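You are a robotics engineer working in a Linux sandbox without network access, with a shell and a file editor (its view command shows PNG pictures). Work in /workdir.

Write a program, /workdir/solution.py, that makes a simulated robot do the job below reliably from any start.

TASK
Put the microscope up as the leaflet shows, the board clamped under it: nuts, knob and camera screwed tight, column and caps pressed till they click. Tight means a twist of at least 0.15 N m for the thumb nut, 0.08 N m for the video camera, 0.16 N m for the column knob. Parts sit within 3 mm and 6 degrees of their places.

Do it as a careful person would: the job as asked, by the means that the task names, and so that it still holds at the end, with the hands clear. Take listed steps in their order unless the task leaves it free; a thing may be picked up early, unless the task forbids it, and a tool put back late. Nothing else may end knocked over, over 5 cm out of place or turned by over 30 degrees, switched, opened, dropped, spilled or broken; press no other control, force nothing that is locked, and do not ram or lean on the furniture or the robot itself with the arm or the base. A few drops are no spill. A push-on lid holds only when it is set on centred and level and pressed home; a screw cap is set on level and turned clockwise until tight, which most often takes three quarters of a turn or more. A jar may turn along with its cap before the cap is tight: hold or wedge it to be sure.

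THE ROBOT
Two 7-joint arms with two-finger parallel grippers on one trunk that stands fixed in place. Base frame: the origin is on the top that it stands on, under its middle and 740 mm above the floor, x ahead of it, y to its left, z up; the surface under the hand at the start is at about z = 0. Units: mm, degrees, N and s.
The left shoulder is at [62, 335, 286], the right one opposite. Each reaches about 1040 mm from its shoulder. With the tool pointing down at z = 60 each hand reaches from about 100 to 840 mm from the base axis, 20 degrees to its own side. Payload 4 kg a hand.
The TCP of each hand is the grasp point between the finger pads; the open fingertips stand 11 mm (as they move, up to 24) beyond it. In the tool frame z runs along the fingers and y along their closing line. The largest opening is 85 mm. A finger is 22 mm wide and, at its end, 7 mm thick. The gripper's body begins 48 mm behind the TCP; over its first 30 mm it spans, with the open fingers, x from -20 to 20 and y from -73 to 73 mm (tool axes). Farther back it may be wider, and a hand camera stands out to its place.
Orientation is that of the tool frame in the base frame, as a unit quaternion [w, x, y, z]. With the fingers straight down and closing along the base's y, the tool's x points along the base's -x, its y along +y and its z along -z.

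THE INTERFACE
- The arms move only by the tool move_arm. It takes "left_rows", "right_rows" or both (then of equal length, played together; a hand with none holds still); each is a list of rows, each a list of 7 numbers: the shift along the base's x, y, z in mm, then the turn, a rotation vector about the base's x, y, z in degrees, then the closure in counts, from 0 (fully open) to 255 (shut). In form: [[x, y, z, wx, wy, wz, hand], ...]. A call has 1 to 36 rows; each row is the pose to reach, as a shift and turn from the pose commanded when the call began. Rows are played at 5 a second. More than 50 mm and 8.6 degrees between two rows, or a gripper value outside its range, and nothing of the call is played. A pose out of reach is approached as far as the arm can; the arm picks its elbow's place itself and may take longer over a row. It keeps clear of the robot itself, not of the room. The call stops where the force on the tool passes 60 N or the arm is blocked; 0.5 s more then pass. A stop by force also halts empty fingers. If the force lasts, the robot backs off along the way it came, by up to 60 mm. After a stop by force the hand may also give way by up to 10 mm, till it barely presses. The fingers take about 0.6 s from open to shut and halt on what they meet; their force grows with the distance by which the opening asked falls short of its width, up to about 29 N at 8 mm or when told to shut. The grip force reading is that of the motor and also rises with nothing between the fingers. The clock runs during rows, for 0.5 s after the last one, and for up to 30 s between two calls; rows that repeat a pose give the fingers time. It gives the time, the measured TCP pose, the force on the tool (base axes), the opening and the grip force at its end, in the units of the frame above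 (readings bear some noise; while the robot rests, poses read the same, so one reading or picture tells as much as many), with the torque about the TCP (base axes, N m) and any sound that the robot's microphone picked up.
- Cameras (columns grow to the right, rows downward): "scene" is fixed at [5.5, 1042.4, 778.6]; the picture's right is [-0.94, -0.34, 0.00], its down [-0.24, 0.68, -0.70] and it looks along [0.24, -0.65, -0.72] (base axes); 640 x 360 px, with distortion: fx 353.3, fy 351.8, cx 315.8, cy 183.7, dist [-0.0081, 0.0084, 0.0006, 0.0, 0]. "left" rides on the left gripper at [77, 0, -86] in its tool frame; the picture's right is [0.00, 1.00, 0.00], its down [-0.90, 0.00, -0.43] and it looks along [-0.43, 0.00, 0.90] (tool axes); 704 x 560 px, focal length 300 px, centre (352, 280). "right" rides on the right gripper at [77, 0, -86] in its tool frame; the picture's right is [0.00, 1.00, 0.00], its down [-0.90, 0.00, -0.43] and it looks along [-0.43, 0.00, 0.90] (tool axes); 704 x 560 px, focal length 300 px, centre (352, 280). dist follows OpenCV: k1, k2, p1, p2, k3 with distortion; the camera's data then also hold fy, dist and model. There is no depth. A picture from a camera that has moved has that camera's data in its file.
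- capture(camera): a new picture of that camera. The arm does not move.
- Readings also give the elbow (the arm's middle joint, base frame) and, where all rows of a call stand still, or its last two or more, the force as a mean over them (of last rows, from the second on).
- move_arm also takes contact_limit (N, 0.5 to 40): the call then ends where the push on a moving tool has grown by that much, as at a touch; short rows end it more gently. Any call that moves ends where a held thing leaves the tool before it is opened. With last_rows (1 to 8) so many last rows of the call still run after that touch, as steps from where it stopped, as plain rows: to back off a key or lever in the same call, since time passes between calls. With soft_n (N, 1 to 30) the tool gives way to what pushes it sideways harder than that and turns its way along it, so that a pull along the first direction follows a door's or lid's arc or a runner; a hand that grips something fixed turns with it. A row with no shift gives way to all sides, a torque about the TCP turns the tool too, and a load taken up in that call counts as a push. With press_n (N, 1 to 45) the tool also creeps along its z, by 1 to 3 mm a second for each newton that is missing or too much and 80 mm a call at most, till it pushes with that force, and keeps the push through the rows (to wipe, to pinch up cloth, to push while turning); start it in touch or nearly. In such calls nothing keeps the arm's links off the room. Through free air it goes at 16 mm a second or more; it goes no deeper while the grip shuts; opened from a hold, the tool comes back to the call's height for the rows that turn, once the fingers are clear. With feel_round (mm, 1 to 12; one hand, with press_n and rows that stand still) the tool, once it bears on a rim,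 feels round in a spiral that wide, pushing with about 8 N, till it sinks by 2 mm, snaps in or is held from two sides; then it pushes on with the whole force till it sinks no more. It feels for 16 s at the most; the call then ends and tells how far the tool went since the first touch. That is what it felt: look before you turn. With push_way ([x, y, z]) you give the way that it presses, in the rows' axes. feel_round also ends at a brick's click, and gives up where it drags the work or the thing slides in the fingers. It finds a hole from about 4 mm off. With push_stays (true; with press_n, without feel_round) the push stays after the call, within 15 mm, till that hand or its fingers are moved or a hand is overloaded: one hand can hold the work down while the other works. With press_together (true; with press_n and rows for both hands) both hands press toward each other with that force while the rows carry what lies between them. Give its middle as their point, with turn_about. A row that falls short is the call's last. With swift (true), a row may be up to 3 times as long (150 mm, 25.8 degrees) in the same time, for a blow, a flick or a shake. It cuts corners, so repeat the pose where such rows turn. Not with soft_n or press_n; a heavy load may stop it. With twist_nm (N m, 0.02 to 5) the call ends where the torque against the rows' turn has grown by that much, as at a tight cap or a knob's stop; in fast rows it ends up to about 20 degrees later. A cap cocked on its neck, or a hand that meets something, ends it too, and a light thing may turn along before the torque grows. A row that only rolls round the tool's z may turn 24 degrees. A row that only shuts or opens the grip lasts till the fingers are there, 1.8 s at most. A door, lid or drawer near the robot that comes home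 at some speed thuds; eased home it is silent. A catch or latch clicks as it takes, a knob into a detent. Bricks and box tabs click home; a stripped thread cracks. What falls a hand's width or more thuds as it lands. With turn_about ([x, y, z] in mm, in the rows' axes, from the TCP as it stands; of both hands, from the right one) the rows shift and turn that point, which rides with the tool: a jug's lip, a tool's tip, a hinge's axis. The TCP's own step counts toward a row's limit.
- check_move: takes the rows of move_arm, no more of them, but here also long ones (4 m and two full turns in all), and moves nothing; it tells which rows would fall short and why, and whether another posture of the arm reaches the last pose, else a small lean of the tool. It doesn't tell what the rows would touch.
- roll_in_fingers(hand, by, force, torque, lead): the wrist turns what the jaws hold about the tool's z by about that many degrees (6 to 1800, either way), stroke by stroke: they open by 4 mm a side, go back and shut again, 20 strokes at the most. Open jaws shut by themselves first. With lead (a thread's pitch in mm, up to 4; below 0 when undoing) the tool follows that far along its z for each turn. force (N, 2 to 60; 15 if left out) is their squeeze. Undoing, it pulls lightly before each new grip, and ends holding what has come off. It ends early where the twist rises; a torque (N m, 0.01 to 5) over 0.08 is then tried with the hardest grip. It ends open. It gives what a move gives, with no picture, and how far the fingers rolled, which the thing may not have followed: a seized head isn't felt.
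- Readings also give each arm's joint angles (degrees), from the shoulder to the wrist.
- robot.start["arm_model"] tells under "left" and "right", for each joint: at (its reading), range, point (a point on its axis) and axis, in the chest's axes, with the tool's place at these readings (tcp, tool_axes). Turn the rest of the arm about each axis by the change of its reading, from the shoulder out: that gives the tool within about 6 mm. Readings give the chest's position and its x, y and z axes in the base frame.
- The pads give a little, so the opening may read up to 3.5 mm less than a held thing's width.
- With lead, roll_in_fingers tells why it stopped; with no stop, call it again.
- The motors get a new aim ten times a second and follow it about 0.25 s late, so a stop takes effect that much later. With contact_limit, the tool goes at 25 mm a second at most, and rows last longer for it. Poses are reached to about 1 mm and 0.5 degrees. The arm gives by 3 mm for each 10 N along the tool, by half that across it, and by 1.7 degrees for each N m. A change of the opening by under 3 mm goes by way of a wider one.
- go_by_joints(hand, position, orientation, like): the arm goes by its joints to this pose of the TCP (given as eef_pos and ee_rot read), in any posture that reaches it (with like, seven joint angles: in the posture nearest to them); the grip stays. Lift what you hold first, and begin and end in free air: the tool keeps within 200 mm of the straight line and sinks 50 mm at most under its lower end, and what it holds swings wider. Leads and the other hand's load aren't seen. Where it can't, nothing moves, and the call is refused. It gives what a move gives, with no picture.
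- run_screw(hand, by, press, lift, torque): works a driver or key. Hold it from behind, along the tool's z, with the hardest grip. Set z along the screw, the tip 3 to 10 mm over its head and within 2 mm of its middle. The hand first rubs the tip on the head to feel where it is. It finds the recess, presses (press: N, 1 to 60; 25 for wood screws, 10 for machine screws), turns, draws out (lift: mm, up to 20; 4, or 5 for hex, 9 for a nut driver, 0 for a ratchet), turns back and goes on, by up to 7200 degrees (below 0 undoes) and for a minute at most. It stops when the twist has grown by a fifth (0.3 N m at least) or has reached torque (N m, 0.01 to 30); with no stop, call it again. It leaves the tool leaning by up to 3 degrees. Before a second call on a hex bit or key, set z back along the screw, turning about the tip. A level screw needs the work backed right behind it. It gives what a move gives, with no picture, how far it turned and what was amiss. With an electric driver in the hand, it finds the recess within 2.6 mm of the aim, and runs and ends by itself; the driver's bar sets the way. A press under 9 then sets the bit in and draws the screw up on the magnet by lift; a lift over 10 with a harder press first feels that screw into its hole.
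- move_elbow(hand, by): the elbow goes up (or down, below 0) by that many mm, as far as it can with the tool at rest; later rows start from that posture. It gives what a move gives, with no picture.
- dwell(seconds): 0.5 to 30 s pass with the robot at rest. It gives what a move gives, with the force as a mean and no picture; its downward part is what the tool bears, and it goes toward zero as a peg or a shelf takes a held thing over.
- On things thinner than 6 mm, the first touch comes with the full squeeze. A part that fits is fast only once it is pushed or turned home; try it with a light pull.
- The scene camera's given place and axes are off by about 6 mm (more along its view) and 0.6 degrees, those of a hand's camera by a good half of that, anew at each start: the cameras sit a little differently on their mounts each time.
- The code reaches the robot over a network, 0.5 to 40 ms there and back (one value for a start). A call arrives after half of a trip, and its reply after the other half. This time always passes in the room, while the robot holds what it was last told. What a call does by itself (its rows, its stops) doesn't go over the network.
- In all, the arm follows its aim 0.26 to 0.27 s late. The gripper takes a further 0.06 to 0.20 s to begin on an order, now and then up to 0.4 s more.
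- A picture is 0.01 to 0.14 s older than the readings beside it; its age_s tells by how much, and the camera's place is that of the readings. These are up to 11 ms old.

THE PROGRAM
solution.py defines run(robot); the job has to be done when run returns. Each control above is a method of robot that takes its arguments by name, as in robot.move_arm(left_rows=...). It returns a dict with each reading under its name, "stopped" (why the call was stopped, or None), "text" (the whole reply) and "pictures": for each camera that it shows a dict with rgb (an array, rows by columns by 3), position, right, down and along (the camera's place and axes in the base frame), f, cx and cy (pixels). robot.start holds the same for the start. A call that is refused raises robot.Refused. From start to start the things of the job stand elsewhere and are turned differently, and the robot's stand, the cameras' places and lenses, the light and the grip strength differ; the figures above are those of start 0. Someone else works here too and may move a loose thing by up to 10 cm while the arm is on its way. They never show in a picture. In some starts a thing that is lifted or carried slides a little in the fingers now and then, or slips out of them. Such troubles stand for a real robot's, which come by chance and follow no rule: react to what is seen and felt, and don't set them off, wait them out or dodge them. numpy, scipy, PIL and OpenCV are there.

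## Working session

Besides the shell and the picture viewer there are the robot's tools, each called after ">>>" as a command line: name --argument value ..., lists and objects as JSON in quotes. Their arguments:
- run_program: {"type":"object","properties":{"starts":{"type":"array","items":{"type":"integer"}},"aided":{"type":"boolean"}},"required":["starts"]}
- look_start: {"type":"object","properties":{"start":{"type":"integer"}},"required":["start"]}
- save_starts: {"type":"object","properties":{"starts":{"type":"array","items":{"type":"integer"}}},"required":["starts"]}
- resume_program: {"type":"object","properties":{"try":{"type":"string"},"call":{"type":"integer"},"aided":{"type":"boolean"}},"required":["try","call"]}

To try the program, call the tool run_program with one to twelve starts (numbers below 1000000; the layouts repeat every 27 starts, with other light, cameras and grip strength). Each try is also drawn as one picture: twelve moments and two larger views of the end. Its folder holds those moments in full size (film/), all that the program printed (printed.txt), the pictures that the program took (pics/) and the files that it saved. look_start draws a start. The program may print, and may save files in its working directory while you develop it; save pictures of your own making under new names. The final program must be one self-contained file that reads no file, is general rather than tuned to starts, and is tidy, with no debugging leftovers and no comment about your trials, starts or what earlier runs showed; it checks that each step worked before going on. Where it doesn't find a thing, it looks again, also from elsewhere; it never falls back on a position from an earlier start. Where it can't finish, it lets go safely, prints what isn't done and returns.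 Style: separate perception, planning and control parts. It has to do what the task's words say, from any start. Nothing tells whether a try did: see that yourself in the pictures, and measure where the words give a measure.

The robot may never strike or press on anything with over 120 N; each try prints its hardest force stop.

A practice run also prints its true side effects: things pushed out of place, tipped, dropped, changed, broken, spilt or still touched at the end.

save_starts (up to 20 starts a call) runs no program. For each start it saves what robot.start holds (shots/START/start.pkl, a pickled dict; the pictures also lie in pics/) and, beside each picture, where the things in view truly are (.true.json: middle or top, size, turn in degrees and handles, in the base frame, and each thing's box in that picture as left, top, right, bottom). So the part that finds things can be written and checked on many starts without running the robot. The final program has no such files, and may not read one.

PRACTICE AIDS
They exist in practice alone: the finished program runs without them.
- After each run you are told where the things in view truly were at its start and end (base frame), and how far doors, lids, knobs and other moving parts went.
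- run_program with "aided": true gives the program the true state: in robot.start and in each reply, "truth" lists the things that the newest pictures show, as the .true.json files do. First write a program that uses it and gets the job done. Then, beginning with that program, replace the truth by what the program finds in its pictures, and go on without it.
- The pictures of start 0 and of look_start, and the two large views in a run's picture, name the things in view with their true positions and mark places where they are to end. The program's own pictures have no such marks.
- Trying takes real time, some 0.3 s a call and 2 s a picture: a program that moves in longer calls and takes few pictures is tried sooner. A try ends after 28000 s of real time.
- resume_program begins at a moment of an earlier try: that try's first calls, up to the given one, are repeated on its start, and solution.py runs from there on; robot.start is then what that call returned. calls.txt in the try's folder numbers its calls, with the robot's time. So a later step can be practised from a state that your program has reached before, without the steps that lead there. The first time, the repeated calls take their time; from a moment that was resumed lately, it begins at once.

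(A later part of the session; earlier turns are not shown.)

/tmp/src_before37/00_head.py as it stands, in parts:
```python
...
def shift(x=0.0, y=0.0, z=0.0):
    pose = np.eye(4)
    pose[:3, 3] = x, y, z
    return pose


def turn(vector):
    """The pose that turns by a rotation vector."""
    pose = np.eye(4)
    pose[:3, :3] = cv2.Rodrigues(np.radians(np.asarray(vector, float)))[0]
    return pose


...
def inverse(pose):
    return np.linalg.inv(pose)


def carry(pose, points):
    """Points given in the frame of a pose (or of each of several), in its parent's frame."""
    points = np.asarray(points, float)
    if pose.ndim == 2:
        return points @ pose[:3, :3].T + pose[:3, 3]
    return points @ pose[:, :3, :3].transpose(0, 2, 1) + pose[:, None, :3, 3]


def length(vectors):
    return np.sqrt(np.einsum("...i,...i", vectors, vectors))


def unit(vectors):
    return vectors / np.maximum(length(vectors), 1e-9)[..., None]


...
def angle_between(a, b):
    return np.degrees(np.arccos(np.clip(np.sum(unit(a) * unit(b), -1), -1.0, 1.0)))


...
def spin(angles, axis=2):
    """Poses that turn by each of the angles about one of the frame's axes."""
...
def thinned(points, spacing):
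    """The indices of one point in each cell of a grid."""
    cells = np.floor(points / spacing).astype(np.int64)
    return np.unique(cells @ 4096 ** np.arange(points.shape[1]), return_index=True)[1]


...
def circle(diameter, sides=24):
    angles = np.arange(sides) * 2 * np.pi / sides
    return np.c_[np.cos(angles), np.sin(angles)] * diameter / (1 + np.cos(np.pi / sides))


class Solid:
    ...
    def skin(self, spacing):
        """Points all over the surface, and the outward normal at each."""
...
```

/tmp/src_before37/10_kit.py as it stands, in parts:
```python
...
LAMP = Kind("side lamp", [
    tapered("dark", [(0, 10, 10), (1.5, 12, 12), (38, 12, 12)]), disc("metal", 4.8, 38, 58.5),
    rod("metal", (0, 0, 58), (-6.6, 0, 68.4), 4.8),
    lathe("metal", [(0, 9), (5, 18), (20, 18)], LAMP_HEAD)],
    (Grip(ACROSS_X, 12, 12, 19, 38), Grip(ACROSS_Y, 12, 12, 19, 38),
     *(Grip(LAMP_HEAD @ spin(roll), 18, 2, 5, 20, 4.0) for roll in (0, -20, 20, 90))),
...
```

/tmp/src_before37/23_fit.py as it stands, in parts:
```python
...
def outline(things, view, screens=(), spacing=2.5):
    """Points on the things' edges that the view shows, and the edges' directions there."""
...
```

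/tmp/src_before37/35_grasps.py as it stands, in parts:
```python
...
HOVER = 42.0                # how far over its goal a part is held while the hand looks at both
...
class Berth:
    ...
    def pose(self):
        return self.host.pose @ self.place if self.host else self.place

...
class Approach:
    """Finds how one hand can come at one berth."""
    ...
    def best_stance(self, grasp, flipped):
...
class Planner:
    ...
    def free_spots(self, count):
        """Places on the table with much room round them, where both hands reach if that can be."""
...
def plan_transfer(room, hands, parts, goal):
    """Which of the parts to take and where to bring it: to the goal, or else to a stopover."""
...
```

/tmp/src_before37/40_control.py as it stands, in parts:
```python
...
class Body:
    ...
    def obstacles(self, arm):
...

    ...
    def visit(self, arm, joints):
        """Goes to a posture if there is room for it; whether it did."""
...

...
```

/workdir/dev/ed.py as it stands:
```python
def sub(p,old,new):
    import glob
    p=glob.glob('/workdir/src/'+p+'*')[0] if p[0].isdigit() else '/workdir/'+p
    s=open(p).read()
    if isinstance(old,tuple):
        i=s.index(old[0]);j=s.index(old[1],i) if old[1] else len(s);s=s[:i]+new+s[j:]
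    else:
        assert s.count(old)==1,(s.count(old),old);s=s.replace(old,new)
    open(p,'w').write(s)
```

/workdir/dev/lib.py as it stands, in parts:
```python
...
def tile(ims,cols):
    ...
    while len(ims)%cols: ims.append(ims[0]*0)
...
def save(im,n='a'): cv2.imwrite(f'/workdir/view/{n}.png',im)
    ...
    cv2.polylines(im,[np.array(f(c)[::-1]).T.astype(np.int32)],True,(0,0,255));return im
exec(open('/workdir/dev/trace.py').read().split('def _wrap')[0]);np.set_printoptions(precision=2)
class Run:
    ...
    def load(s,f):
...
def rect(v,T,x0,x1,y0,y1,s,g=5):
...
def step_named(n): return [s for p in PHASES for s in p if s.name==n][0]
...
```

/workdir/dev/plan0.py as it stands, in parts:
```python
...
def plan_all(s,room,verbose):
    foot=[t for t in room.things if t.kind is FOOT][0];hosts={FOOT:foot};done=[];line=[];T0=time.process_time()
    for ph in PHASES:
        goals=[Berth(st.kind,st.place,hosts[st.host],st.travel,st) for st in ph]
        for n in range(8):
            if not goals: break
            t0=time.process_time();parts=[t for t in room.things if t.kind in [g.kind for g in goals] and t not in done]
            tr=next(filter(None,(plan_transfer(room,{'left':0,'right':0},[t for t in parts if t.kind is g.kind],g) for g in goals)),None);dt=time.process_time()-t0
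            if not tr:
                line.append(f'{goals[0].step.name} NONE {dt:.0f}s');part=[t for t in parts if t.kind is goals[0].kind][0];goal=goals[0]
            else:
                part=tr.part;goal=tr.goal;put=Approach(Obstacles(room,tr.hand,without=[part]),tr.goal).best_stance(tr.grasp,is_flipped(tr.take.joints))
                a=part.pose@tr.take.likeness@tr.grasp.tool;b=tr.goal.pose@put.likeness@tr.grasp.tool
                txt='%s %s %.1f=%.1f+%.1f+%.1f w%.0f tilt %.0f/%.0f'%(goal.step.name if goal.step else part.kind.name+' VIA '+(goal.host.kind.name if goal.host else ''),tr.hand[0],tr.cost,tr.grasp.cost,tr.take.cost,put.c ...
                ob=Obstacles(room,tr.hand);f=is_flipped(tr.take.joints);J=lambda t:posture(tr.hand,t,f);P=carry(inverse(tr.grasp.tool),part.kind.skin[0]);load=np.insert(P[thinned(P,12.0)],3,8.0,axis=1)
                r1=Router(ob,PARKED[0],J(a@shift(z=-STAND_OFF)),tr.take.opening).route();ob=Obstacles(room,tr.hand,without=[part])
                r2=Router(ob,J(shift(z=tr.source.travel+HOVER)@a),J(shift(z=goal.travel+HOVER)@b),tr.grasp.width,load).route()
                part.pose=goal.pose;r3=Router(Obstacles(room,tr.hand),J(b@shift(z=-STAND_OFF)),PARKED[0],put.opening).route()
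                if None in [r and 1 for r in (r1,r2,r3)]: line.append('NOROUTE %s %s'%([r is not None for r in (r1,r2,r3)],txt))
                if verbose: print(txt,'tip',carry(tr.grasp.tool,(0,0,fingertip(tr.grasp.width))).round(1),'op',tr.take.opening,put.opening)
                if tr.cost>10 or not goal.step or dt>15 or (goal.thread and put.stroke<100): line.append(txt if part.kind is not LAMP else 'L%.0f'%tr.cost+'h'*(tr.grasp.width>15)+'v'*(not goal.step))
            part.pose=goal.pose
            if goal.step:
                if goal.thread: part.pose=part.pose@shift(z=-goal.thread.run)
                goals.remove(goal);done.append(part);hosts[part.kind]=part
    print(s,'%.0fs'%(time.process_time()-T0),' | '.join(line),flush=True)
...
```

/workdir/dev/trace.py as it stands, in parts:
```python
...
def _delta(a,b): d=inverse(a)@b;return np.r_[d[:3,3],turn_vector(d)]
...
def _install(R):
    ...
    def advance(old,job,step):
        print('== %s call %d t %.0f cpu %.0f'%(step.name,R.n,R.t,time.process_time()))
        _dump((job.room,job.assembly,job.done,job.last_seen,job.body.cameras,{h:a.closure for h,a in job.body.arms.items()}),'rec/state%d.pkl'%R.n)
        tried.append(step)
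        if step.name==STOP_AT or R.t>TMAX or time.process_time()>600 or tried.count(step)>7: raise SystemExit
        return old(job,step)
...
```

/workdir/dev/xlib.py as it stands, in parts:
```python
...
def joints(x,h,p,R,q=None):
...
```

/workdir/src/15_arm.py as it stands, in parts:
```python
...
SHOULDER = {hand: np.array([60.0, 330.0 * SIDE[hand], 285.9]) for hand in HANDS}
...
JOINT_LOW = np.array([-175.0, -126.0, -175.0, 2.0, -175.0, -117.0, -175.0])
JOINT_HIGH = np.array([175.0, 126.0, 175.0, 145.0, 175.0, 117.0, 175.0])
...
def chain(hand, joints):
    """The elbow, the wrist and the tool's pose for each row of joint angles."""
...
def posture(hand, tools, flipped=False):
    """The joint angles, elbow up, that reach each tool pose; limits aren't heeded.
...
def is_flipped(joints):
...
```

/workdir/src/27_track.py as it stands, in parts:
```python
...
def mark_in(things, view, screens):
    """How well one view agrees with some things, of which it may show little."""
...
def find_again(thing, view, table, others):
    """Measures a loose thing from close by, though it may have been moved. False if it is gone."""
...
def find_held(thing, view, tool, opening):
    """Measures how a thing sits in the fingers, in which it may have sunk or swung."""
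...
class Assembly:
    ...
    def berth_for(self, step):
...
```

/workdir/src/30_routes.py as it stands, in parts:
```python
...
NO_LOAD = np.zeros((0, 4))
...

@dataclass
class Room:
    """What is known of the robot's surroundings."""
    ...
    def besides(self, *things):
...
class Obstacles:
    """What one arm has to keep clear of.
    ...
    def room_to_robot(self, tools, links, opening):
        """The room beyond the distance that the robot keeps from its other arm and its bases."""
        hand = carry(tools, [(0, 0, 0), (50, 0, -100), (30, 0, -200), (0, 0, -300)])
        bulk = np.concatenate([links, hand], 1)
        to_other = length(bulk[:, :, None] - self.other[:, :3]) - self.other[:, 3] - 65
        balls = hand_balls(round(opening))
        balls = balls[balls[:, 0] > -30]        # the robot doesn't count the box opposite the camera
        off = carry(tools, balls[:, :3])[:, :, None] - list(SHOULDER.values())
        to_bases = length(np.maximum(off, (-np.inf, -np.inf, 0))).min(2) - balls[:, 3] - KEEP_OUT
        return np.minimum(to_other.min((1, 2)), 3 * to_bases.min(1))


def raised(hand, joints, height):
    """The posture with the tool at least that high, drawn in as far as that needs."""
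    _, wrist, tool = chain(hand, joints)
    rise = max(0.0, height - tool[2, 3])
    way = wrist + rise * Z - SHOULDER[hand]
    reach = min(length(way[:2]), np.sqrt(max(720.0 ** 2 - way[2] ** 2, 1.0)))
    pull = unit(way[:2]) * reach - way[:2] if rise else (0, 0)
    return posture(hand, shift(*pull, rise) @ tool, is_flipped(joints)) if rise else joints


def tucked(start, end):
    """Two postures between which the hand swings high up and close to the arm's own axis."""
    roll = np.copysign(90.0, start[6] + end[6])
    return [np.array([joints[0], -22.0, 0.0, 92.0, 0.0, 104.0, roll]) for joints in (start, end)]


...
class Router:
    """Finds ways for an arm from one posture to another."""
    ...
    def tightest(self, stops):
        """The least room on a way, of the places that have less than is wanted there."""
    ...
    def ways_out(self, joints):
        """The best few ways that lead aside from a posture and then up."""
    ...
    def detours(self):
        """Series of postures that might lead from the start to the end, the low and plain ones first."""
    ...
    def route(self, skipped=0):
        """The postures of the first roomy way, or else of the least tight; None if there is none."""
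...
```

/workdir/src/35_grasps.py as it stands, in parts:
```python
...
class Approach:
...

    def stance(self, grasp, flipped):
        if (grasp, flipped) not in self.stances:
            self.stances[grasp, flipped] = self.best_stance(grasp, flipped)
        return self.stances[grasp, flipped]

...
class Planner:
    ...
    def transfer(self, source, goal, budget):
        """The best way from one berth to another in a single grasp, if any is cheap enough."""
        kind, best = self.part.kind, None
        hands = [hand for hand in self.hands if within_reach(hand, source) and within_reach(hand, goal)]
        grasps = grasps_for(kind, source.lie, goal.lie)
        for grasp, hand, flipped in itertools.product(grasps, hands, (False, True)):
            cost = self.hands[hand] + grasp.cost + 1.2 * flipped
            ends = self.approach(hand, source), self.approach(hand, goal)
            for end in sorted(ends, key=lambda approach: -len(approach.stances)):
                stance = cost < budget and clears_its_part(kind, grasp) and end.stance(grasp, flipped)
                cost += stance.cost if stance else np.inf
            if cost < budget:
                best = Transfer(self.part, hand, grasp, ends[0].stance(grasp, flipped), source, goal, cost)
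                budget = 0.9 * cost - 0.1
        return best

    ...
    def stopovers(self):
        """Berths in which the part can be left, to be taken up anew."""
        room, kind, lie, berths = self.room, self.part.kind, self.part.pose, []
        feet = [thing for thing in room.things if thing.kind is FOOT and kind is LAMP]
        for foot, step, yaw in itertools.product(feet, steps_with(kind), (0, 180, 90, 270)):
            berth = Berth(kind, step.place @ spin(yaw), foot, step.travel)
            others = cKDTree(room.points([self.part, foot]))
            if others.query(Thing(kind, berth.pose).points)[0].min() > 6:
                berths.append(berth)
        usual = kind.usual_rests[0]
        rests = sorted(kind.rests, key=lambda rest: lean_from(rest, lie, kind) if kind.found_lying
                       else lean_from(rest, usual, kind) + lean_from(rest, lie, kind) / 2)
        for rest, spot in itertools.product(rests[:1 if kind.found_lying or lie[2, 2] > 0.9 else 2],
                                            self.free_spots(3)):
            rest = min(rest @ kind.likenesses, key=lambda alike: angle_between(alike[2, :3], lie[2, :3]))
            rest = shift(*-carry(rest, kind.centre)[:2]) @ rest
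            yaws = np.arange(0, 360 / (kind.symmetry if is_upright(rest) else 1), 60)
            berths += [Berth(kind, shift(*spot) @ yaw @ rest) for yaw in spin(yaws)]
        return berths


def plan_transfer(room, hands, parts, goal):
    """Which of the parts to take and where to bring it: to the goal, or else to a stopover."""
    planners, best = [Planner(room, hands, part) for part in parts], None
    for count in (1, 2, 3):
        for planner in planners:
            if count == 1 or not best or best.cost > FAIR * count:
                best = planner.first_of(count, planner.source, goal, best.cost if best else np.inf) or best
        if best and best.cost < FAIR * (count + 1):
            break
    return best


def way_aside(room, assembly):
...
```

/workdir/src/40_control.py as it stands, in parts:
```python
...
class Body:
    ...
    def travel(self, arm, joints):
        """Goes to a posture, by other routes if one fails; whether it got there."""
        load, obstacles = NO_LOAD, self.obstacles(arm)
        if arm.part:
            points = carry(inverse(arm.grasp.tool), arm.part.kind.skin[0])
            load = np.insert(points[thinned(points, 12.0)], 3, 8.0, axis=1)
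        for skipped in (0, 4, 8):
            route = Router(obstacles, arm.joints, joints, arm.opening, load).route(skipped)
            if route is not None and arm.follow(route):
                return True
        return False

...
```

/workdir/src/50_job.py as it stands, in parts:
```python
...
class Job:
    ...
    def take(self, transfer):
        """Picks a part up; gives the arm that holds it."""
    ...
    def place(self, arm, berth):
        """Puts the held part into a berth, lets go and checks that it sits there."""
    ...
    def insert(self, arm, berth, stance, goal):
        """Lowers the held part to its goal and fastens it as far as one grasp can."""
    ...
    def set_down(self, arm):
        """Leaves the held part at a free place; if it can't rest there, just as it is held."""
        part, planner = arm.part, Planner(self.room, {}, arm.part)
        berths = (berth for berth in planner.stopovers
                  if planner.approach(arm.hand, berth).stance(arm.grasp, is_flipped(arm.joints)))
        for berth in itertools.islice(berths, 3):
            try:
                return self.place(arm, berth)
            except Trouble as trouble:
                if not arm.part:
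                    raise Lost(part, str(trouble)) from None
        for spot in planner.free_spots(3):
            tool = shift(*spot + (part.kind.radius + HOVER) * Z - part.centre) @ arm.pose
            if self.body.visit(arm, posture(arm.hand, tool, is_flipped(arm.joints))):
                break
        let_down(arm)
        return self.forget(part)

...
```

```bash
cd /workdir; pkill -f plan0; cat > /tmp/e.py <<'E'
exec(open('/workdir/dev/ed.py').read())
sub('30','''        balls = balls[balls[:, 0] > -30]        # the robot doesn't count the box opposite the camera
''','''        balls = balls[(balls[:, 0] > -30) & (balls[:, 2] < -15)]    # it counts neither box nor pads
''')
E
python /tmp/e.py; export OMP_NUM_THREADS=1 OPENBLAS_NUM_THREADS=1; (python dev/plan0.py 8 18 23 24 3 9 19 21 1 2 4 5 6 14 15 16 17 20 22 25 26 > /tmp/p_a.txt 2>&1 &) ; cat > /tmp/a.py <<'E'
exec(open('/workdir/dev/lib.py').read())
R=Run('037_start416');room,A,done,*_=R.load('state1128')
goal=A.berth_for(step_named('right side lamp'));parts=[t for t in room.besides(*A.things) if t.kind is LAMP]
tr=plan_transfer(room,{'left':.5,'right':0},parts,goal);print(tr.hand,tr.cost,tr.goal is goal,tr.grasp.tool[:3,2],tr.take.joints)
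part=tr.part;put=Approach(Obstacles(room,tr.hand,without=[part]),tr.goal).best_stance(tr.grasp,is_flipped(tr.take.joints));print(put.joints)
a=part.pose@tr.take.likeness@tr.grasp.tool;b=tr.goal.pose@put.likeness@tr.grasp.tool
f=is_flipped(tr.take.joints);J=lambda t:posture(tr.hand,t,f);P=carry(inverse(tr.grasp.tool),part.kind.skin[0]);load=np.insert(P[thinned(P,12.0)],3,8.0,axis=1)
ob=Obstacles(room,tr.hand,without=[part]);r=Router(ob,J(shift(z=tr.source.travel+HOVER)@a),J(shift(z=goal.travel+HOVER)@b),tr.grasp.width,load)
print(r.start,r.end,r.end_places,r.end_rooms)
for d in r.detours(): print(len(d),r.tightest([r.start,*d,r.end]),np.array(d).round().tolist() if len(d)<5 else '')
print(len(r.ways_out(r.start)),len(r.ways_out(r.end)))
E
python /tmp/a.py; ./lg 037_start416 1128 1142
```

```text
right 7.325015314054099 True [-0.91  0.   -0.42] [ 53.11  50.75   0.    80.39   2.48  47.51 125.24]
[ -31.64   63.9     0.    140.24  -71.01   54.4  -154.67]
[ 53.11  46.88   0.    78.77   2.29  53.   125.53] [ -31.64   51.76    0.    143.21  -65.28   57.82 -164.93] [[ 409.02  120.78   81.  ]
 [ 271.4  -179.23  111.7 ]] [25.   19.31]
0 -34.351259265175514 []
2 -28.25885603184213 [[53.0, 43.0, 0.0, 76.0, 2.0, 59.0, 126.0], [-31.0, 48.0, 0.0, 144.0, -64.0, 59.0, -169.0]]
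2 -inf [[53.0, 40.0, 0.0, 71.0, 2.0, 68.0, 126.0], [-31.0, 34.0, 0.0, 143.0, -57.0, 66.0, 178.0]]
2 -7.488769656785057 [[53.0, 37.0, 0.0, 64.0, 2.0, 77.0, 126.0], [-31.0, 21.0, 0.0, 141.0, -53.0, 75.0, 164.0]]
2 -7.335401941017371 [[53.0, 36.0, 0.0, 55.0, 2.0, 87.0, 127.0], [-31.0, 10.0, 0.0, 136.0, -51.0, 85.0, 151.0]]
2 -7.047480922122761 [[53.0, 37.0, 0.0, 42.0, 2.0, 99.0, 127.0], [-31.0, 2.0, 0.0, 129.0, -51.0, 95.0, 140.0]]
2 -14.355712547072967 [[53.0, 41.0, 0.0, 24.0, 2.0, 114.0, 128.0], [-31.0, -4.0, -0.0, 121.0, -52.0, 103.0, 129.0]]
4 -inf [[53.0, 40.0, 0.0, 71.0, 2.0, 68.0, 126.0], [53.0, -22.0, 0.0, 92.0, 0.0, 104.0, 90.0], [-31.0, -22.0, 0.0, 92.0, 0.0, 104.0, 90.0], [-31.0, 34.0, 0.0, 143.0, -57.0, 66.0, 178.0]]
4 -7.335401941017371 [[53.0, 36.0, 0.0, 55.0, 2.0, 87.0, 127.0], [53.0, -22.0, 0.0, 92.0, 0.0, 104.0, 90.0], [-31.0, -22.0, 0.0, 92.0, 0.0, 104.0, 90.0], [-31.0, 10.0, 0.0, 136.0, -51.0, 85.0, 151.0]]
4 -14.355712547072967 [[53.0, 41.0, 0.0, 24.0, 2.0, 114.0, 128.0], [53.0, -22.0, 0.0, 92.0, 0.0, 104.0, 90.0], [-31.0, -22.0, 0.0, 92.0, 0.0, 104.0, 90.0], [-31.0, -4.0, -0.0, 121.0, -52.0, 103.0, 129.0]]
3 0
 #1128 2129 r 9x[-37.3 0 59.3 0 0 0 171] -> [362.8 121.4 94.7] F [0.2 0 0.7] Tz 0.04 op 27.6 g0 q3 -2 
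== right side lamp call 1128 t 2129 cpu 193
 PLAN right side lamp right cost 7.3 w 12 z [-91 0 -42] tip [-5.1 0 29] from [400 120 11.9] 1s
 #1129 2132 r 1x[0 0 0 0 0 0 0] -> [363 121.2 94.3] F [0.5 -0.1 0.5] Tz -0.01 op 85.2 g0 q3 -2 
 #1130 2135 r J -> [406 120.6 105.7] F [0.1 -0.3 -0.5] Tz -0.03 op 85.2 g0 q3 1 
 again v95 side lamp True marks 0.58 0.12 0.56 delta [-0.5 1.2 1.6 -0.7 -0.2 0.4]
 #1132 2137 r 1x[0 0 0 0 0 0 171] -> [406.5 120.7 105.8] F [-0.9 0.9 -0.8] Tz -0.01 op 28.6 g0 q3 1 
 #1133 2138 r 1x[-1 1.8 -7.9 -0.7 -0.1 -0.4 171] -> [405.8 122.7 98.2] F [-0.5 -0.4 0.6] Tz 0.03 op 28.6 g0 q3 1 
 #1134 2141 r 15x[2.3 -0.8 -58.2 -0.2 -0.1 -0.4 171] conta=3.5 -> [406.8 121.4 40.1] F [0.3 0.8 -0.4] Tz -0.05 op 28.6 g0 q3 1 
 #1135 2142 r 1x[0.8 0.3 -0.1 -0.1 -0.1 0 171] -> [409.1 121.7 40.5] F [1 0.3 -0.6] Tz 0.05 op 28.6 g0 q3 1 
 #1136 2143 r 1x[-0.7 0.1 -0.3 0.2 0.1 0.1 171] -> [407.6 122.1 39.1] F [0.8 1.1 0.1] Tz 0.00 op 28.6 g0 q3 1 
 #1137 2144 r 1x[0.3 -0.2 0.6 0.2 0.1 0.1 171] -> [407.6 122.1 40.4] F [0 0.1 0] Tz -0.01 op 28.6 g0 q3 1 
 #1138 2145 r 4x[0.7 -0.3 -4.4 0.3 0.1 0.1 171] conta=3.5 -> [408.4 122.2 36.3] F [-0.5 -0.3 0.4] Tz 0.05 op 28.6 g0 q3 1 
 #1139 2146 r 1x[0 0 0 0 0 0 255] -> [408.4 122.1 36.2] F [-0.2 -0.2 0.1] Tz 0.02 op 11.9 g45 q3 1 
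 #1140 2149 r 12x[0 0 45 0 0 0 255] conta=9.0 -> [409.2 121.4 81.3] F [0.2 -0.7 -0.1] Tz 0.01 op 11.9 g45 q3 1 
right side lamp: the right arm has no clear way
 #1141 2152 r J -> [409.5 120.2 81.9] F [-1.4 -0.1 -0.2] Tz 0.02 op 11.9 g45 q3 1 
 held v96 side lamp False marks 0.27 0.14 0.23 0.30 delta [0 0 0 0 0 0]
```

```bash
cd /workdir; cat > /tmp/e.py <<'E'
exec(open('/workdir/dev/ed.py').read())
sub('30',('def raised','def tucked'),'''def raised(hand, joints, height):
    """The posture with the tool at least that high, drawn in and rolled as far as that needs."""
    _, wrist, tool = chain(hand, joints)
    rise = height - tool[2, 3]
    if rise <= 0:
        return joints
    way = wrist + rise * Z - SHOULDER[hand]
    reach = min(length(way[:2]), np.sqrt(max(720.0 ** 2 - way[2] ** 2, 1.0)))
    high = posture(hand, shift(*unit(way[:2]) * reach - way[:2], rise) @ tool, is_flipped(joints))
    roll = joints[6] + (high[6] - joints[6] + 180) % 360 - 180
    return np.r_[high[:6], np.clip(roll, JOINT_LOW[6], JOINT_HIGH[6])]


''')
sub('35','''@dataclass
class Stance:''','''def load_of(kind, grasp):
    """A held part as balls in the tool frame."""
    points = carry(inverse(grasp.tool), kind.skin[0])
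    return np.insert(points[thinned(points, 12.0)], 3, 8.0, axis=1)


@dataclass
class Stance:''')
sub('40',('        load, obstacles = NO_LOAD','        for skipped in'),'''        obstacles = self.obstacles(arm)
        load = load_of(arm.part.kind, arm.grasp) if arm.part else NO_LOAD
''')
sub('35','''    def stance(self, grasp, flipped):
''','''    def hovering(self, grasp, flipped):
        """The posture in which the part hangs clear over the berth."""
        tool = self.berth.pose @ self.stance(grasp, flipped).likeness @ grasp.tool
        return posture(self.hand, shift(z=self.berth.travel + HOVER) @ tool, flipped)

    def leads_to(self, other, grasp, flipped):
        """Whether the part can be carried from this berth to another."""
        start, end = self.hovering(grasp, flipped), other.hovering(grasp, flipped)
        load = load_of(self.berth.kind, grasp)
        return Router(self.obstacles, start, end, grasp.width, load).route() is not None

    def stance(self, grasp, flipped):
''')
sub('35','''            if cost < budget:
                best = Transfer''','''            if cost < budget and (not goal.host or ends[0].leads_to(ends[1], grasp, flipped)):
                best = Transfer''')
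E
python /tmp/e.py; time python /tmp/a.py | cut -c1-150; cat /tmp/p_a.txt
```

```text
right 7.325015314054099 True [-0.91  0.   -0.42] [ 53.11  50.75   0.    80.39   2.48  47.51 125.24]
[ -31.64   63.9     0.    140.24  -71.01   54.4  -154.67]
[ 53.11  46.88   0.    78.77   2.29  53.   125.53] [ -31.64   51.76    0.    143.21  -65.28   57.82 -164.93] [[ 409.02  120.78   81.  ]
 [ 271.4  -179.23  111.7 ]] [25.   19.31]
0 -34.351259265175514 []
2 -28.25885603184213 [[53.0, 43.0, 0.0, 76.0, 2.0, 59.0, 126.0], [-31.0, 48.0, 0.0, 144.0, -64.0, 59.0, -169.0]]
2 -14.335533156083297 [[53.0, 40.0, 0.0, 71.0, 2.0, 68.0, 126.0], [-31.0, 34.0, 0.0, 143.0, -57.0, 66.0, -175.0]]
2 -7.551844598575087 [[53.0, 37.0, 0.0, 64.0, 2.0, 77.0, 126.0], [-31.0, 21.0, 0.0, 141.0, -53.0, 75.0, -175.0]]
2 4.064629077968929 [[53.0, 36.0, 0.0, 55.0, 2.0, 87.0, 127.0], [-31.0, 10.0, 0.0, 136.0, -51.0, 85.0, -175.0]]
2 -6.6783775025357555 [[53.0, 37.0, 0.0, 42.0, 2.0, 99.0, 127.0], [-31.0, 2.0, 0.0, 129.0, -51.0, 95.0, -175.0]]
2 -14.351396461091305 [[53.0, 41.0, 0.0, 24.0, 2.0, 114.0, 128.0], [-31.0, -4.0, -0.0, 121.0, -52.0, 103.0, -175.0]]
4 12.969418227946626 [[53.0, 40.0, 0.0, 71.0, 2.0, 68.0, 126.0], [53.0, -22.0, 0.0, 92.0, 0.0, 104.0, -90.0], [-31.0, -22.0, 0.0, 92.0, 0.0, 104.0, -9
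4 4.064629077968929 [[53.0, 36.0, 0.0, 55.0, 2.0, 87.0, 127.0], [53.0, -22.0, 0.0, 92.0, 0.0, 104.0, -90.0], [-31.0, -22.0, 0.0, 92.0, 0.0, 104.0, -90
4 -14.351396461091305 [[53.0, 41.0, 0.0, 24.0, 2.0, 114.0, 128.0], [53.0, -22.0, 0.0, 92.0, 0.0, 104.0, -90.0], [-31.0, -22.0, 0.0, 92.0, 0.0, 104.0, 
4 -14.335533156083297 [[53.0, 47.0, 0.0, 79.0, 2.0, 53.0, 126.0], [53.0, 40.0, 0.0, 71.0, 2.0, 68.0, 126.0], [-31.0, 34.0, 0.0, 143.0, -57.0, 66.0, -1
6 12.969418227946626 
5 12.969418227946626 
4 -7.3616108149266335 [[53.0, 47.0, 0.0, 79.0, 2.0, 53.0, 126.0], [53.0, 40.0, 0.0, 71.0, 2.0, 68.0, 126.0], [-31.0, 10.0, 0.0, 136.0, -51.0, 85.0, -1
6 4.064629077968929 
5 4.064629077968929 
4 -14.736672080141313 [[53.0, 47.0, 0.0, 79.0, 2.0, 53.0, 126.0], [53.0, 36.0, 0.0, 55.0, 2.0, 87.0, 127.0], [-31.0, 34.0, 0.0, 143.0, -57.0, 66.0, -1
6 12.969418227946626 
5 12.969418227946626 
4 4.064629077968929 [[53.0, 47.0, 0.0, 79.0, 2.0, 53.0, 126.0], [53.0, 36.0, 0.0, 55.0, 2.0, 87.0, 127.0], [-31.0, 10.0, 0.0, 136.0, -51.0, 85.0, -175
6 4.064629077968929 
5 4.064629077968929 
4 -10.632381055773234 [[53.0, 47.0, 0.0, 79.0, 2.0, 53.0, 126.0], [53.0, 41.0, 0.0, 24.0, 2.0, 114.0, 128.0], [-31.0, 34.0, 0.0, 143.0, -57.0, 66.0, -
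6 12.969418227946626 
5 12.969418227946626 
4 4.064629077968929 [[53.0, 47.0, 0.0, 79.0, 2.0, 53.0, 126.0], [53.0, 41.0, 0.0, 24.0, 2.0, 114.0, 128.0], [-31.0, 10.0, 0.0, 136.0, -51.0, 85.0, -17
6 4.064629077968929 
5 4.064629077968929 
3 2
real	0m4.096s
user	0m4.224s
sys	0m0.070s
```

```bash
cd /workdir; grep -n "def unit" -A3 src/00_head.py; cat > /tmp/e.py <<'E'
exec(open('/workdir/dev/ed.py').read())
sub('35','''        return berths


def plan_transfer''','''        return berths

    def over_free_spots(self, grasp):
        """Tool poses from which a part that is held anyhow can be let down nearly flat."""
        kind = self.part.kind
        lie = min((alike for rest in kind.rests for alike in rest @ kind.likenesses),
                  key=lambda rest: (rest @ grasp.tool)[2, 2])
        fingers = (lie @ grasp.tool)[:3, 2]
        lie = turn(unit(np.cross(fingers, -Z)) * max(0.0, angle_between(fingers, -Z) - 30)) @ lie
        tool = shift(*(kind.radius + HOVER) * Z - carry(lie, kind.centre)) @ lie @ grasp.tool
        return [shift(*spot) @ yaw @ tool
                for spot in self.free_spots(3) for yaw in spin(np.arange(0, 360, 60))]


def plan_transfer''')
sub('50',('        for spot in planner.free_spots(3):','            if self.body.visit(arm, posture'),'''        for tool in planner.over_free_spots(arm.grasp):
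''')
sub('50','''"""Leaves the held part at a free place; if it can't rest there, just as it is held."""''','''"""Leaves the held part at a free place. If it can't be laid squarely, it is sought anew."""''')
sub('dev/trace.py','tried.count(step)>7','tried.count(step)>14')
sub('dev/trace.py','time.process_time()>600','time.process_time()>900')
E
python /tmp/e.py; cat /tmp/p_a.txt; cat > /tmp/a.py <<'E'
exec(open('/workdir/dev/lib.py').read())
import re
for d in sorted(glob.glob('runs/03[3-7]_start*')):
    L=open(d+'/log.txt').read();R=Run(d[5:]);out=[]
    if '036' in d[:9]: continue
    for m in re.finditer(r'PLAN[^\n]*lamp[^\n]* w 18 (?:(?!PLAN).)*?held v(\d+)([^\n]*)(?:(?!PLAN).)*?lowered([^\n]*)',L,re.S):
        t,v,tool,op=R.load('held'+m[1]);p=t.pose;r=find_held(t,v,tool,op)
        print(d[5:],m[1],r,'%.2f'%mark_in([t],v,()),_delta(p,t.pose).round(1),'| old',' '.join(m[2].split()[4:]),m[3][13:])
E
python /tmp/a.py
```

```text
59:def unit(vectors):
60-    return vectors / np.maximum(length(vectors), 1e-9)[..., None]
61-
62-
8 32s board clamp VIA  l 11.4=4.8+1.3+0.0 w16 tilt -35/-35 0.7s | L15vTraceback (most recent call last):
  File "/tmp/a.py", line 4, in <module>
    L=open(d+'/log.txt').read();R=Run(d[5:]);out=[]
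      ~~~~^^^^^^^^^^^^^^
FileNotFoundError: [Errno 2] No such file or directory: 'runs/033_start114/log.txt'
```

```bash
cd /workdir; sed -i "s#for d in sorted(glob.glob('runs/03\[3-7\]_start\*')):#for d in [f[:-8] for f in sorted(glob.glob('runs/03[0-7]_start*/log.txt'))]:#" /tmp/a.py; python /tmp/a.py; cat /tmp/p_a.txt
```

```text
030_start112 132 True 0.50 [ 3.8 -0.1  0.5 -0.2 -4.2 -0.8] | old 0.51 0.49 0.50 0.51 delta [ 0.6 0.3 -1.1 0.1 -0.7 -0.4]  -24.8 side [-1.4  6.4]
030_start114 83 True 0.47 [ 1.7 -0.3  0.  -0.7 -1.8  0.3] | old 0.47 0.48 0.45 0.47 delta [ 1.4 -0.1 -0.5 -0.2 -1.6 -0.7]  -0.2 side [1.  0.7]
030_start117 111 True 0.47 [-0.6  3.4 -0.8  2.8  0.6  1.2] | old 0.41 0.33 0.31 0.25 delta [-0.5 2.7 -0.8 1.9 0.4 1.1]  -5.3 side [-6.7  1.2]
030_start118 106 True 0.38 [ 1.8 -0.3  0.7  1.2 -1.9 -3.3] | old 0.40 0.40 0.38 0.39 delta [ 1.4 -0.7 -0.1 -0.4 -1.5 -1. ]  0.0 side [0.7 0.3]
034_start223 126 True 0.43 [-0.6  0.4  0.7  0.4  0.7  0.7] | old 0.40 0.43 0.42 0.42 delta [-0.5 -0.1 0.8 -0. 0.6 0.4]  0.4 side [-0.4 -0.7]
034_start227 88 True 0.44 [-0.4 -1.6  1.  -1.2  0.5 -0.1] | old 0.45 0.45 0.47 0.46 delta [-0.5 -1.4 0.8 -1. 0.6 -0. ]  1.8 side [-0.8  0.4]
034_start228 86 True 0.52 [ 1.1 -0.2  1.9  0.8 -1.2 -1.3] | old 0.54 0.54 0.56 0.53 delta [ 1. -0.7 1.6 -0. -1. -0.6]  1.2 side [-0.7 -0.2]
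034_start229 85 True 0.60 [ 2.9  0.2  1.4 -1.8 -3.  -8.3] | old 0.31 0.22 0.31 0.38 delta [-0.2 4.7 -0. 4.3 0.2 -7.6]  4.6 side [1.2 1.5]
034_start230 115 True 0.46 [ 0.5 -1.1  1.4 -0.4 -0.4 -0.2] | old 0.45 0.46 0.47 0.39 delta [ 0.4 -1. 1.4 -0.3 -0.3 -0.2]  1.2 side [ 0.6 -0.1]
034_start233 160 True 0.40 [ 1.  -1.1  0.9 -0.8 -1.  -0.5] | old 0.36 0.36 0.43 0.43 delta [ 4.3 -1.2 1.9 0.2 -4.9 -3. ]  -4.0 side [ 6.9 -3.9]
034_start239 104 True 0.48 [ 0.1 -0.7  1.5 -0.3 -0.   0.2] | old 0.47 0.47 0.47 0.49 delta [ 0. -0.6 1.3 -0. 0. -0.2]  1.5 side [0.2 0.3]
034_start242 107 True 0.36 [ 0.3 -0.7  0.4  0.  -0.2 -1.4] | old 0.36 0.36 0.36 0.36 delta [ 0.3 -0.7 0.5 -0.4 -0.2 -0.3]  -0.3 side [ 0.1 -0.3]
037_start320 92 True 0.50 [-0.3  1.5  2.6  3.1  0.5 -1.9] | old 0.42 0.26 0.26 0.38 delta [-0.3 0.8 2.4 1.3 0.4 0.6]  17.1 side [-2.1  2.7]
037_start320 103 True 0.36 [ 0.1  0.2  1.3  0.8  0.  -0.5] | old 0.35 0.35 0.31 0.30 delta [0.1 0.1 1.3 0.4 0. 0.1]  -1.9 side [ 1.2 -0.9]
037_start411 84 True 0.50 [ 0.8 -2.8  0.8 -2.6 -0.8 -0.6] | old 0.46 0.46 0.40 0.46 delta [ 0.7 -1.3 0.7 -1.3 -0.7 -0. ]  0.1 side [2.4 0.4]
037_start418 86 True 0.49 [-1.5 -1.2  0.3 -1.   1.4  0.4] | old 0.49 0.48 0.49 0.48 delta [-1.5 -1.1 0.4 -0.8 1.4 0.3]  19.1 side [-0.1 -4.9]
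037_start418 100 True 0.41 [ 1.9  1.2  1.9  0.5 -1.8  0.6] | old 0.38 0.38 0.36 0.37 delta [ 0.1 0.7 1.3 0.2 -0. 0.1]  1.3 side [1.5 0.3]
037_start418 103 True 0.56 [ 3.5 -0.2  1.7 -2.1 -3.6 -9. ] | old 0.21 0.20 0.21 0.20 delta [-0. 0. 0. 0. -0. -0.]  -0.7 side [0.4 1.2]
037_start429 91 True 0.56 [-1.1  4.3 -0.4  3.6  1.  -4.5] | old 0.57 0.59 0.59 0.53 delta [-0.5 3.8 -0.3 3.3 0.4 -5. ]  2.4 side [0.3 0.7]
037_start429 102 True 0.55 [-3.5  4.6 -1.7  4.7  3.2 -5.2] | old 0.52 0.52 0.52 0.52 delta [-0.9 2.7 -0.5 2.9 0.5 -5.1]  0.5 side [-0.1  1.3]
8 32s board clamp VIA  l 11.4=4.8+1.3+0.0 w16 tilt -35/-35 0.7s | L15v
```

```bash
cd /workdir; cat > /tmp/a.py <<'E'
exec(open('/workdir/dev/lib.py').read())
ims=[]
for r,n in (('037_start413',90),('037_start425',94),('037_start429',94),('037_start429',103)):
    t,v,table,others=Run(r).load('again%d'%n);find_again(t,v,table,others)
    T=t.pose@spin(90,0);im=rect(v,T,-45,15,-5,85,8)
    for q in carry(inverse(T),outline([t],v,(),1)[0]):
        e=carry(inverse(T),v.eye);q=e+(q-e)*e[2]/(e[2]-q[2]);cv2.circle(im,(int((q[0]+45)*8),int((85-q[1])*8)),1,(255,0,255),-1)
    ims.append(im)
save(tile(ims,4))
E
python /tmp/a.py; cat /tmp/p_a.txt
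```

```text
8 32s board clamp VIA  l 11.4=4.8+1.3+0.0 w16 tilt -35/-35 0.7s | L15v
```

View /workdir/view/a.png

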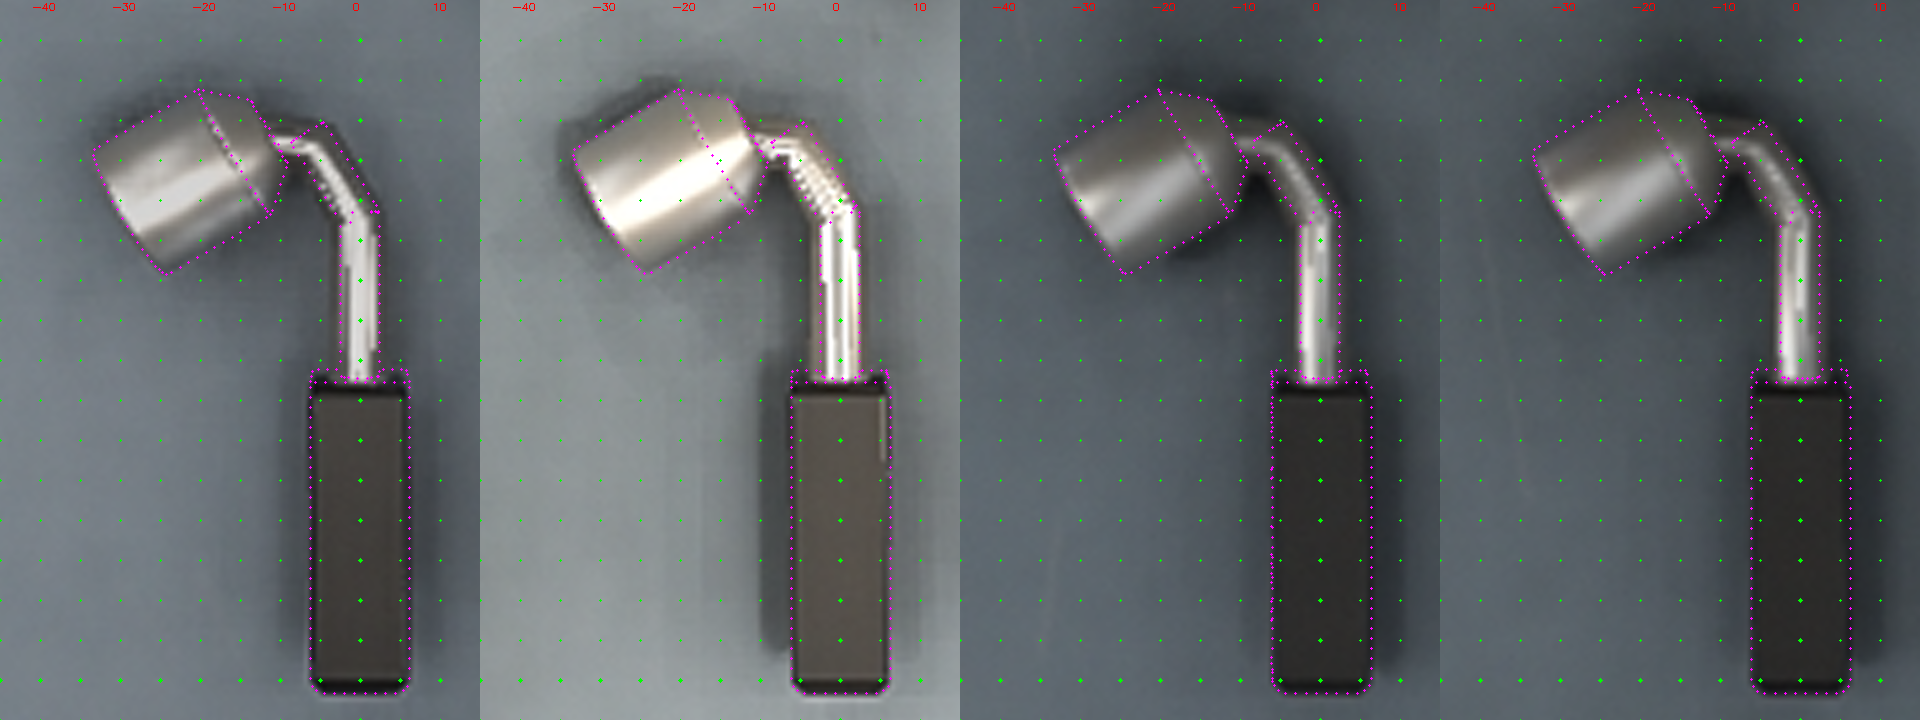

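```bash
cd /workdir; pkill -f plan0; export OMP_NUM_THREADS=1 OPENBLAS_NUM_THREADS=1; sed -i 's/^            part.pose=goal.pose$/            part.pose=sagged(part.kind,goal.pose) if goal.host and not goal.step else goal.pose/' dev/plan0.py; sed -i 's/^    for ph in PHASES:$/    for ph in PHASES:\n        if ph is PHASES[1]:\n            A=Assembly(foot);A.parts[0]=done[0];w=way_aside(room,A)\n            if w is not None: A.move_to(shift(*w)@foot.pose);line.append("aside")/' dev/plan0.py
python dev/plan0.py 18 11 0 23 24 3 9 19 21 1 2 4 5 6 > /tmp/p_a.txt 2>&1 & python dev/plan0.py 7 8 10 12 13 14 15 16 17 20 22 25 26 > /tmp/p_b.txt 2>&1; wait; cat /tmp/p_?.txt
```

```text
Still running in the background as job /tmp/bash_jobs.1000/b585dcd93faa (pid 24830).
```

```bash
sleep 100; cat /tmp/p_?.txt
```

```text
18 58s L20v | L20v | L14v
11 76s L24v | L19v | L15v
0 85s L22v | L13v | L16v
23 38s aside | L19v | L11v
24 111s L37hv | L20v | L13v | L26hv | L12v
3 77s L24v | L12v | L19v | L15v
9 76s board clamp VIA  r 14.8=4.3+4.7+0.1 w33 tilt -7/-7 1.2s | L25v | L12v | L16v | L12
19 78s L24v | L12v | L18v | L14v
7 26s L17v | L11
8 35s board clamp VIA  l 11.4=4.8+1.3+0.0 w16 tilt -35/-35 0.7s | L15v
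10 60s L22v | L18v | L13v
12 28s L18v | L10v
13 36s L17v | left side lamp NONE 6s
14 102s board clamp VIA  r 12.6=4.9+2.1+0.4 w33 tilt -15/-15 0.8s | L24v | L20v | L11 | L10v
15 47s logic board r 10.6=8.9+1.4+0.4 w28 tilt 35/35 0.3s | left thumb nut l 5.8=4.3+0.0+1.6 w24 tilt -25/-25 str 90 0.9s | L18v | L20v | L10h
16 36s L17v | L11v
17 53s L22v | L16v | L14v
20 29s L18v | L12v
22 30s L17v | L16v
25 34s L15v | L12v
26 64s L24v
```

```bash
cd /workdir; sed -i 's/ *$//' src/*.py; cat src/[0-9]*.py > /tmp/full.py; python -m pyflakes /tmp/full.py 2>&1 | head; python - <<'E'
import ast,re,collections
s=open('/tmp/full.py').read();t=ast.parse(s)
names=set()
for n in ast.walk(t):
    if isinstance(n,(ast.FunctionDef,ast.ClassDef)): names.add(n.name)
    if isinstance(n,ast.Name) and isinstance(n.ctx,ast.Store): names.add(n.id)
    if isinstance(n,ast.Attribute) and isinstance(n.ctx,ast.Store): names.add(n.attr)
    if isinstance(n,ast.alias): names.add(n.asname or n.name)
c=collections.Counter(re.findall(r'\w+',s));print([n for n in names if c[n]<2])
L=[len(l) for l in s.split('\n')];print(collections.Counter(min(l,120)//5*5 for l in L if l>100))
E
awk 'length>105{print FILENAME": "$0}' src/*.py; head -30 src/00_head.py; df -h /workdir | tail -1; du -sh runs
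```

```text
python3.13: No module named pyflakes
['wrap', 'Y']
Counter({100: 31, 105: 14, 110: 3})
src/25_find.py:             landmarks += [thing for thing, mark in finder.find(kind, LAID_OUT[kind], landmarks)[:LAID_OUT[kind]]
src/25_find.py:         cells = cells[~np.any([view.at(mask, view.project(cells)) for view, mask in zip(views, bare)], 0)]
src/27_track.py:     flat = Thing(kind, turned_about(thing.centre, unit(np.cross(up, Z)) * angle_between(up, Z)) @ thing.pose)
src/30_routes.py:                 nearest = tree.query(middles[:, group], distance_upper_bound=radii[group].max() + ROOMY)[0]
src/30_routes.py:         return np.min([3 * self.room_for_balls(middles[:, pad], radii[pad], self.above(round(floor, 1))) - 1.5,
src/30_routes.py:         places, room = self.survey(np.concatenate([between(a, b, 3.0) for a, b in zip(stops, stops[1:])]))
src/30_routes.py:                       or np.abs(end - start).max() > 130 or track[:, 2].min() < track[[0, -1], 2].min() - 30)
src/30_routes.py:         for above in (height, height + 90, height + 200) for lean in (0, 25, -20) for aside in (0, 25, -25)]))
src/35_grasps.py:         costs = tightness(self.obstacles.room_for_hand(tools, grasp.width, floor=self.floor) + self.leeway)
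src/35_grasps.py:                 best = Transfer(self.part, hand, grasp, ends[0].stance(grasp, flipped), source, goal, cost)
src/35_grasps.py:                 best = planner.first_of(count, planner.source, goal, best.cost if best else np.inf) or best
src/50_job.py:             if all(kinds.count(kind) == count for kind, count in LAID_OUT.items() if kind is not LEAFLET):
src/50_job.py:         left = [k for k in np.argsort(length(places - near)) if self.room.table.depth_of(places[k]) > -40]
src/50_job.py:             self.room.things += filter(None, [self.scout.seek(kind, last.centre, [last.pose, *on_its_way])])
"""Assembles the board microscope that the leaflet shows.

The file has these parts: geometry, the kit's shapes, perception, planning, control and the job.
Lengths are in mm, angles in degrees, and poses are 4 x 4 matrices in the robot's base frame
unless a name or a docstring says otherwise.
"""
import itertools
from dataclasses import dataclass, field, replace
from functools import cache, cached_property, lru_cache

import cv2
import numpy as np
from scipy.spatial import ConvexHull, cKDTree
from scipy.spatial.transform import Rotation

cv2.setNumThreads(1)


# ======================================================================================
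# Geometry
# ======================================================================================

X, Y, Z = np.eye(3)


def shift(x=0.0, y=0.0, z=0.0):
    pose = np.eye(4)
    pose[:3, 3] = x, y, z
    return pose

/dev/vda        252G  8.2G   73G  11% /
6.6G	runs
```

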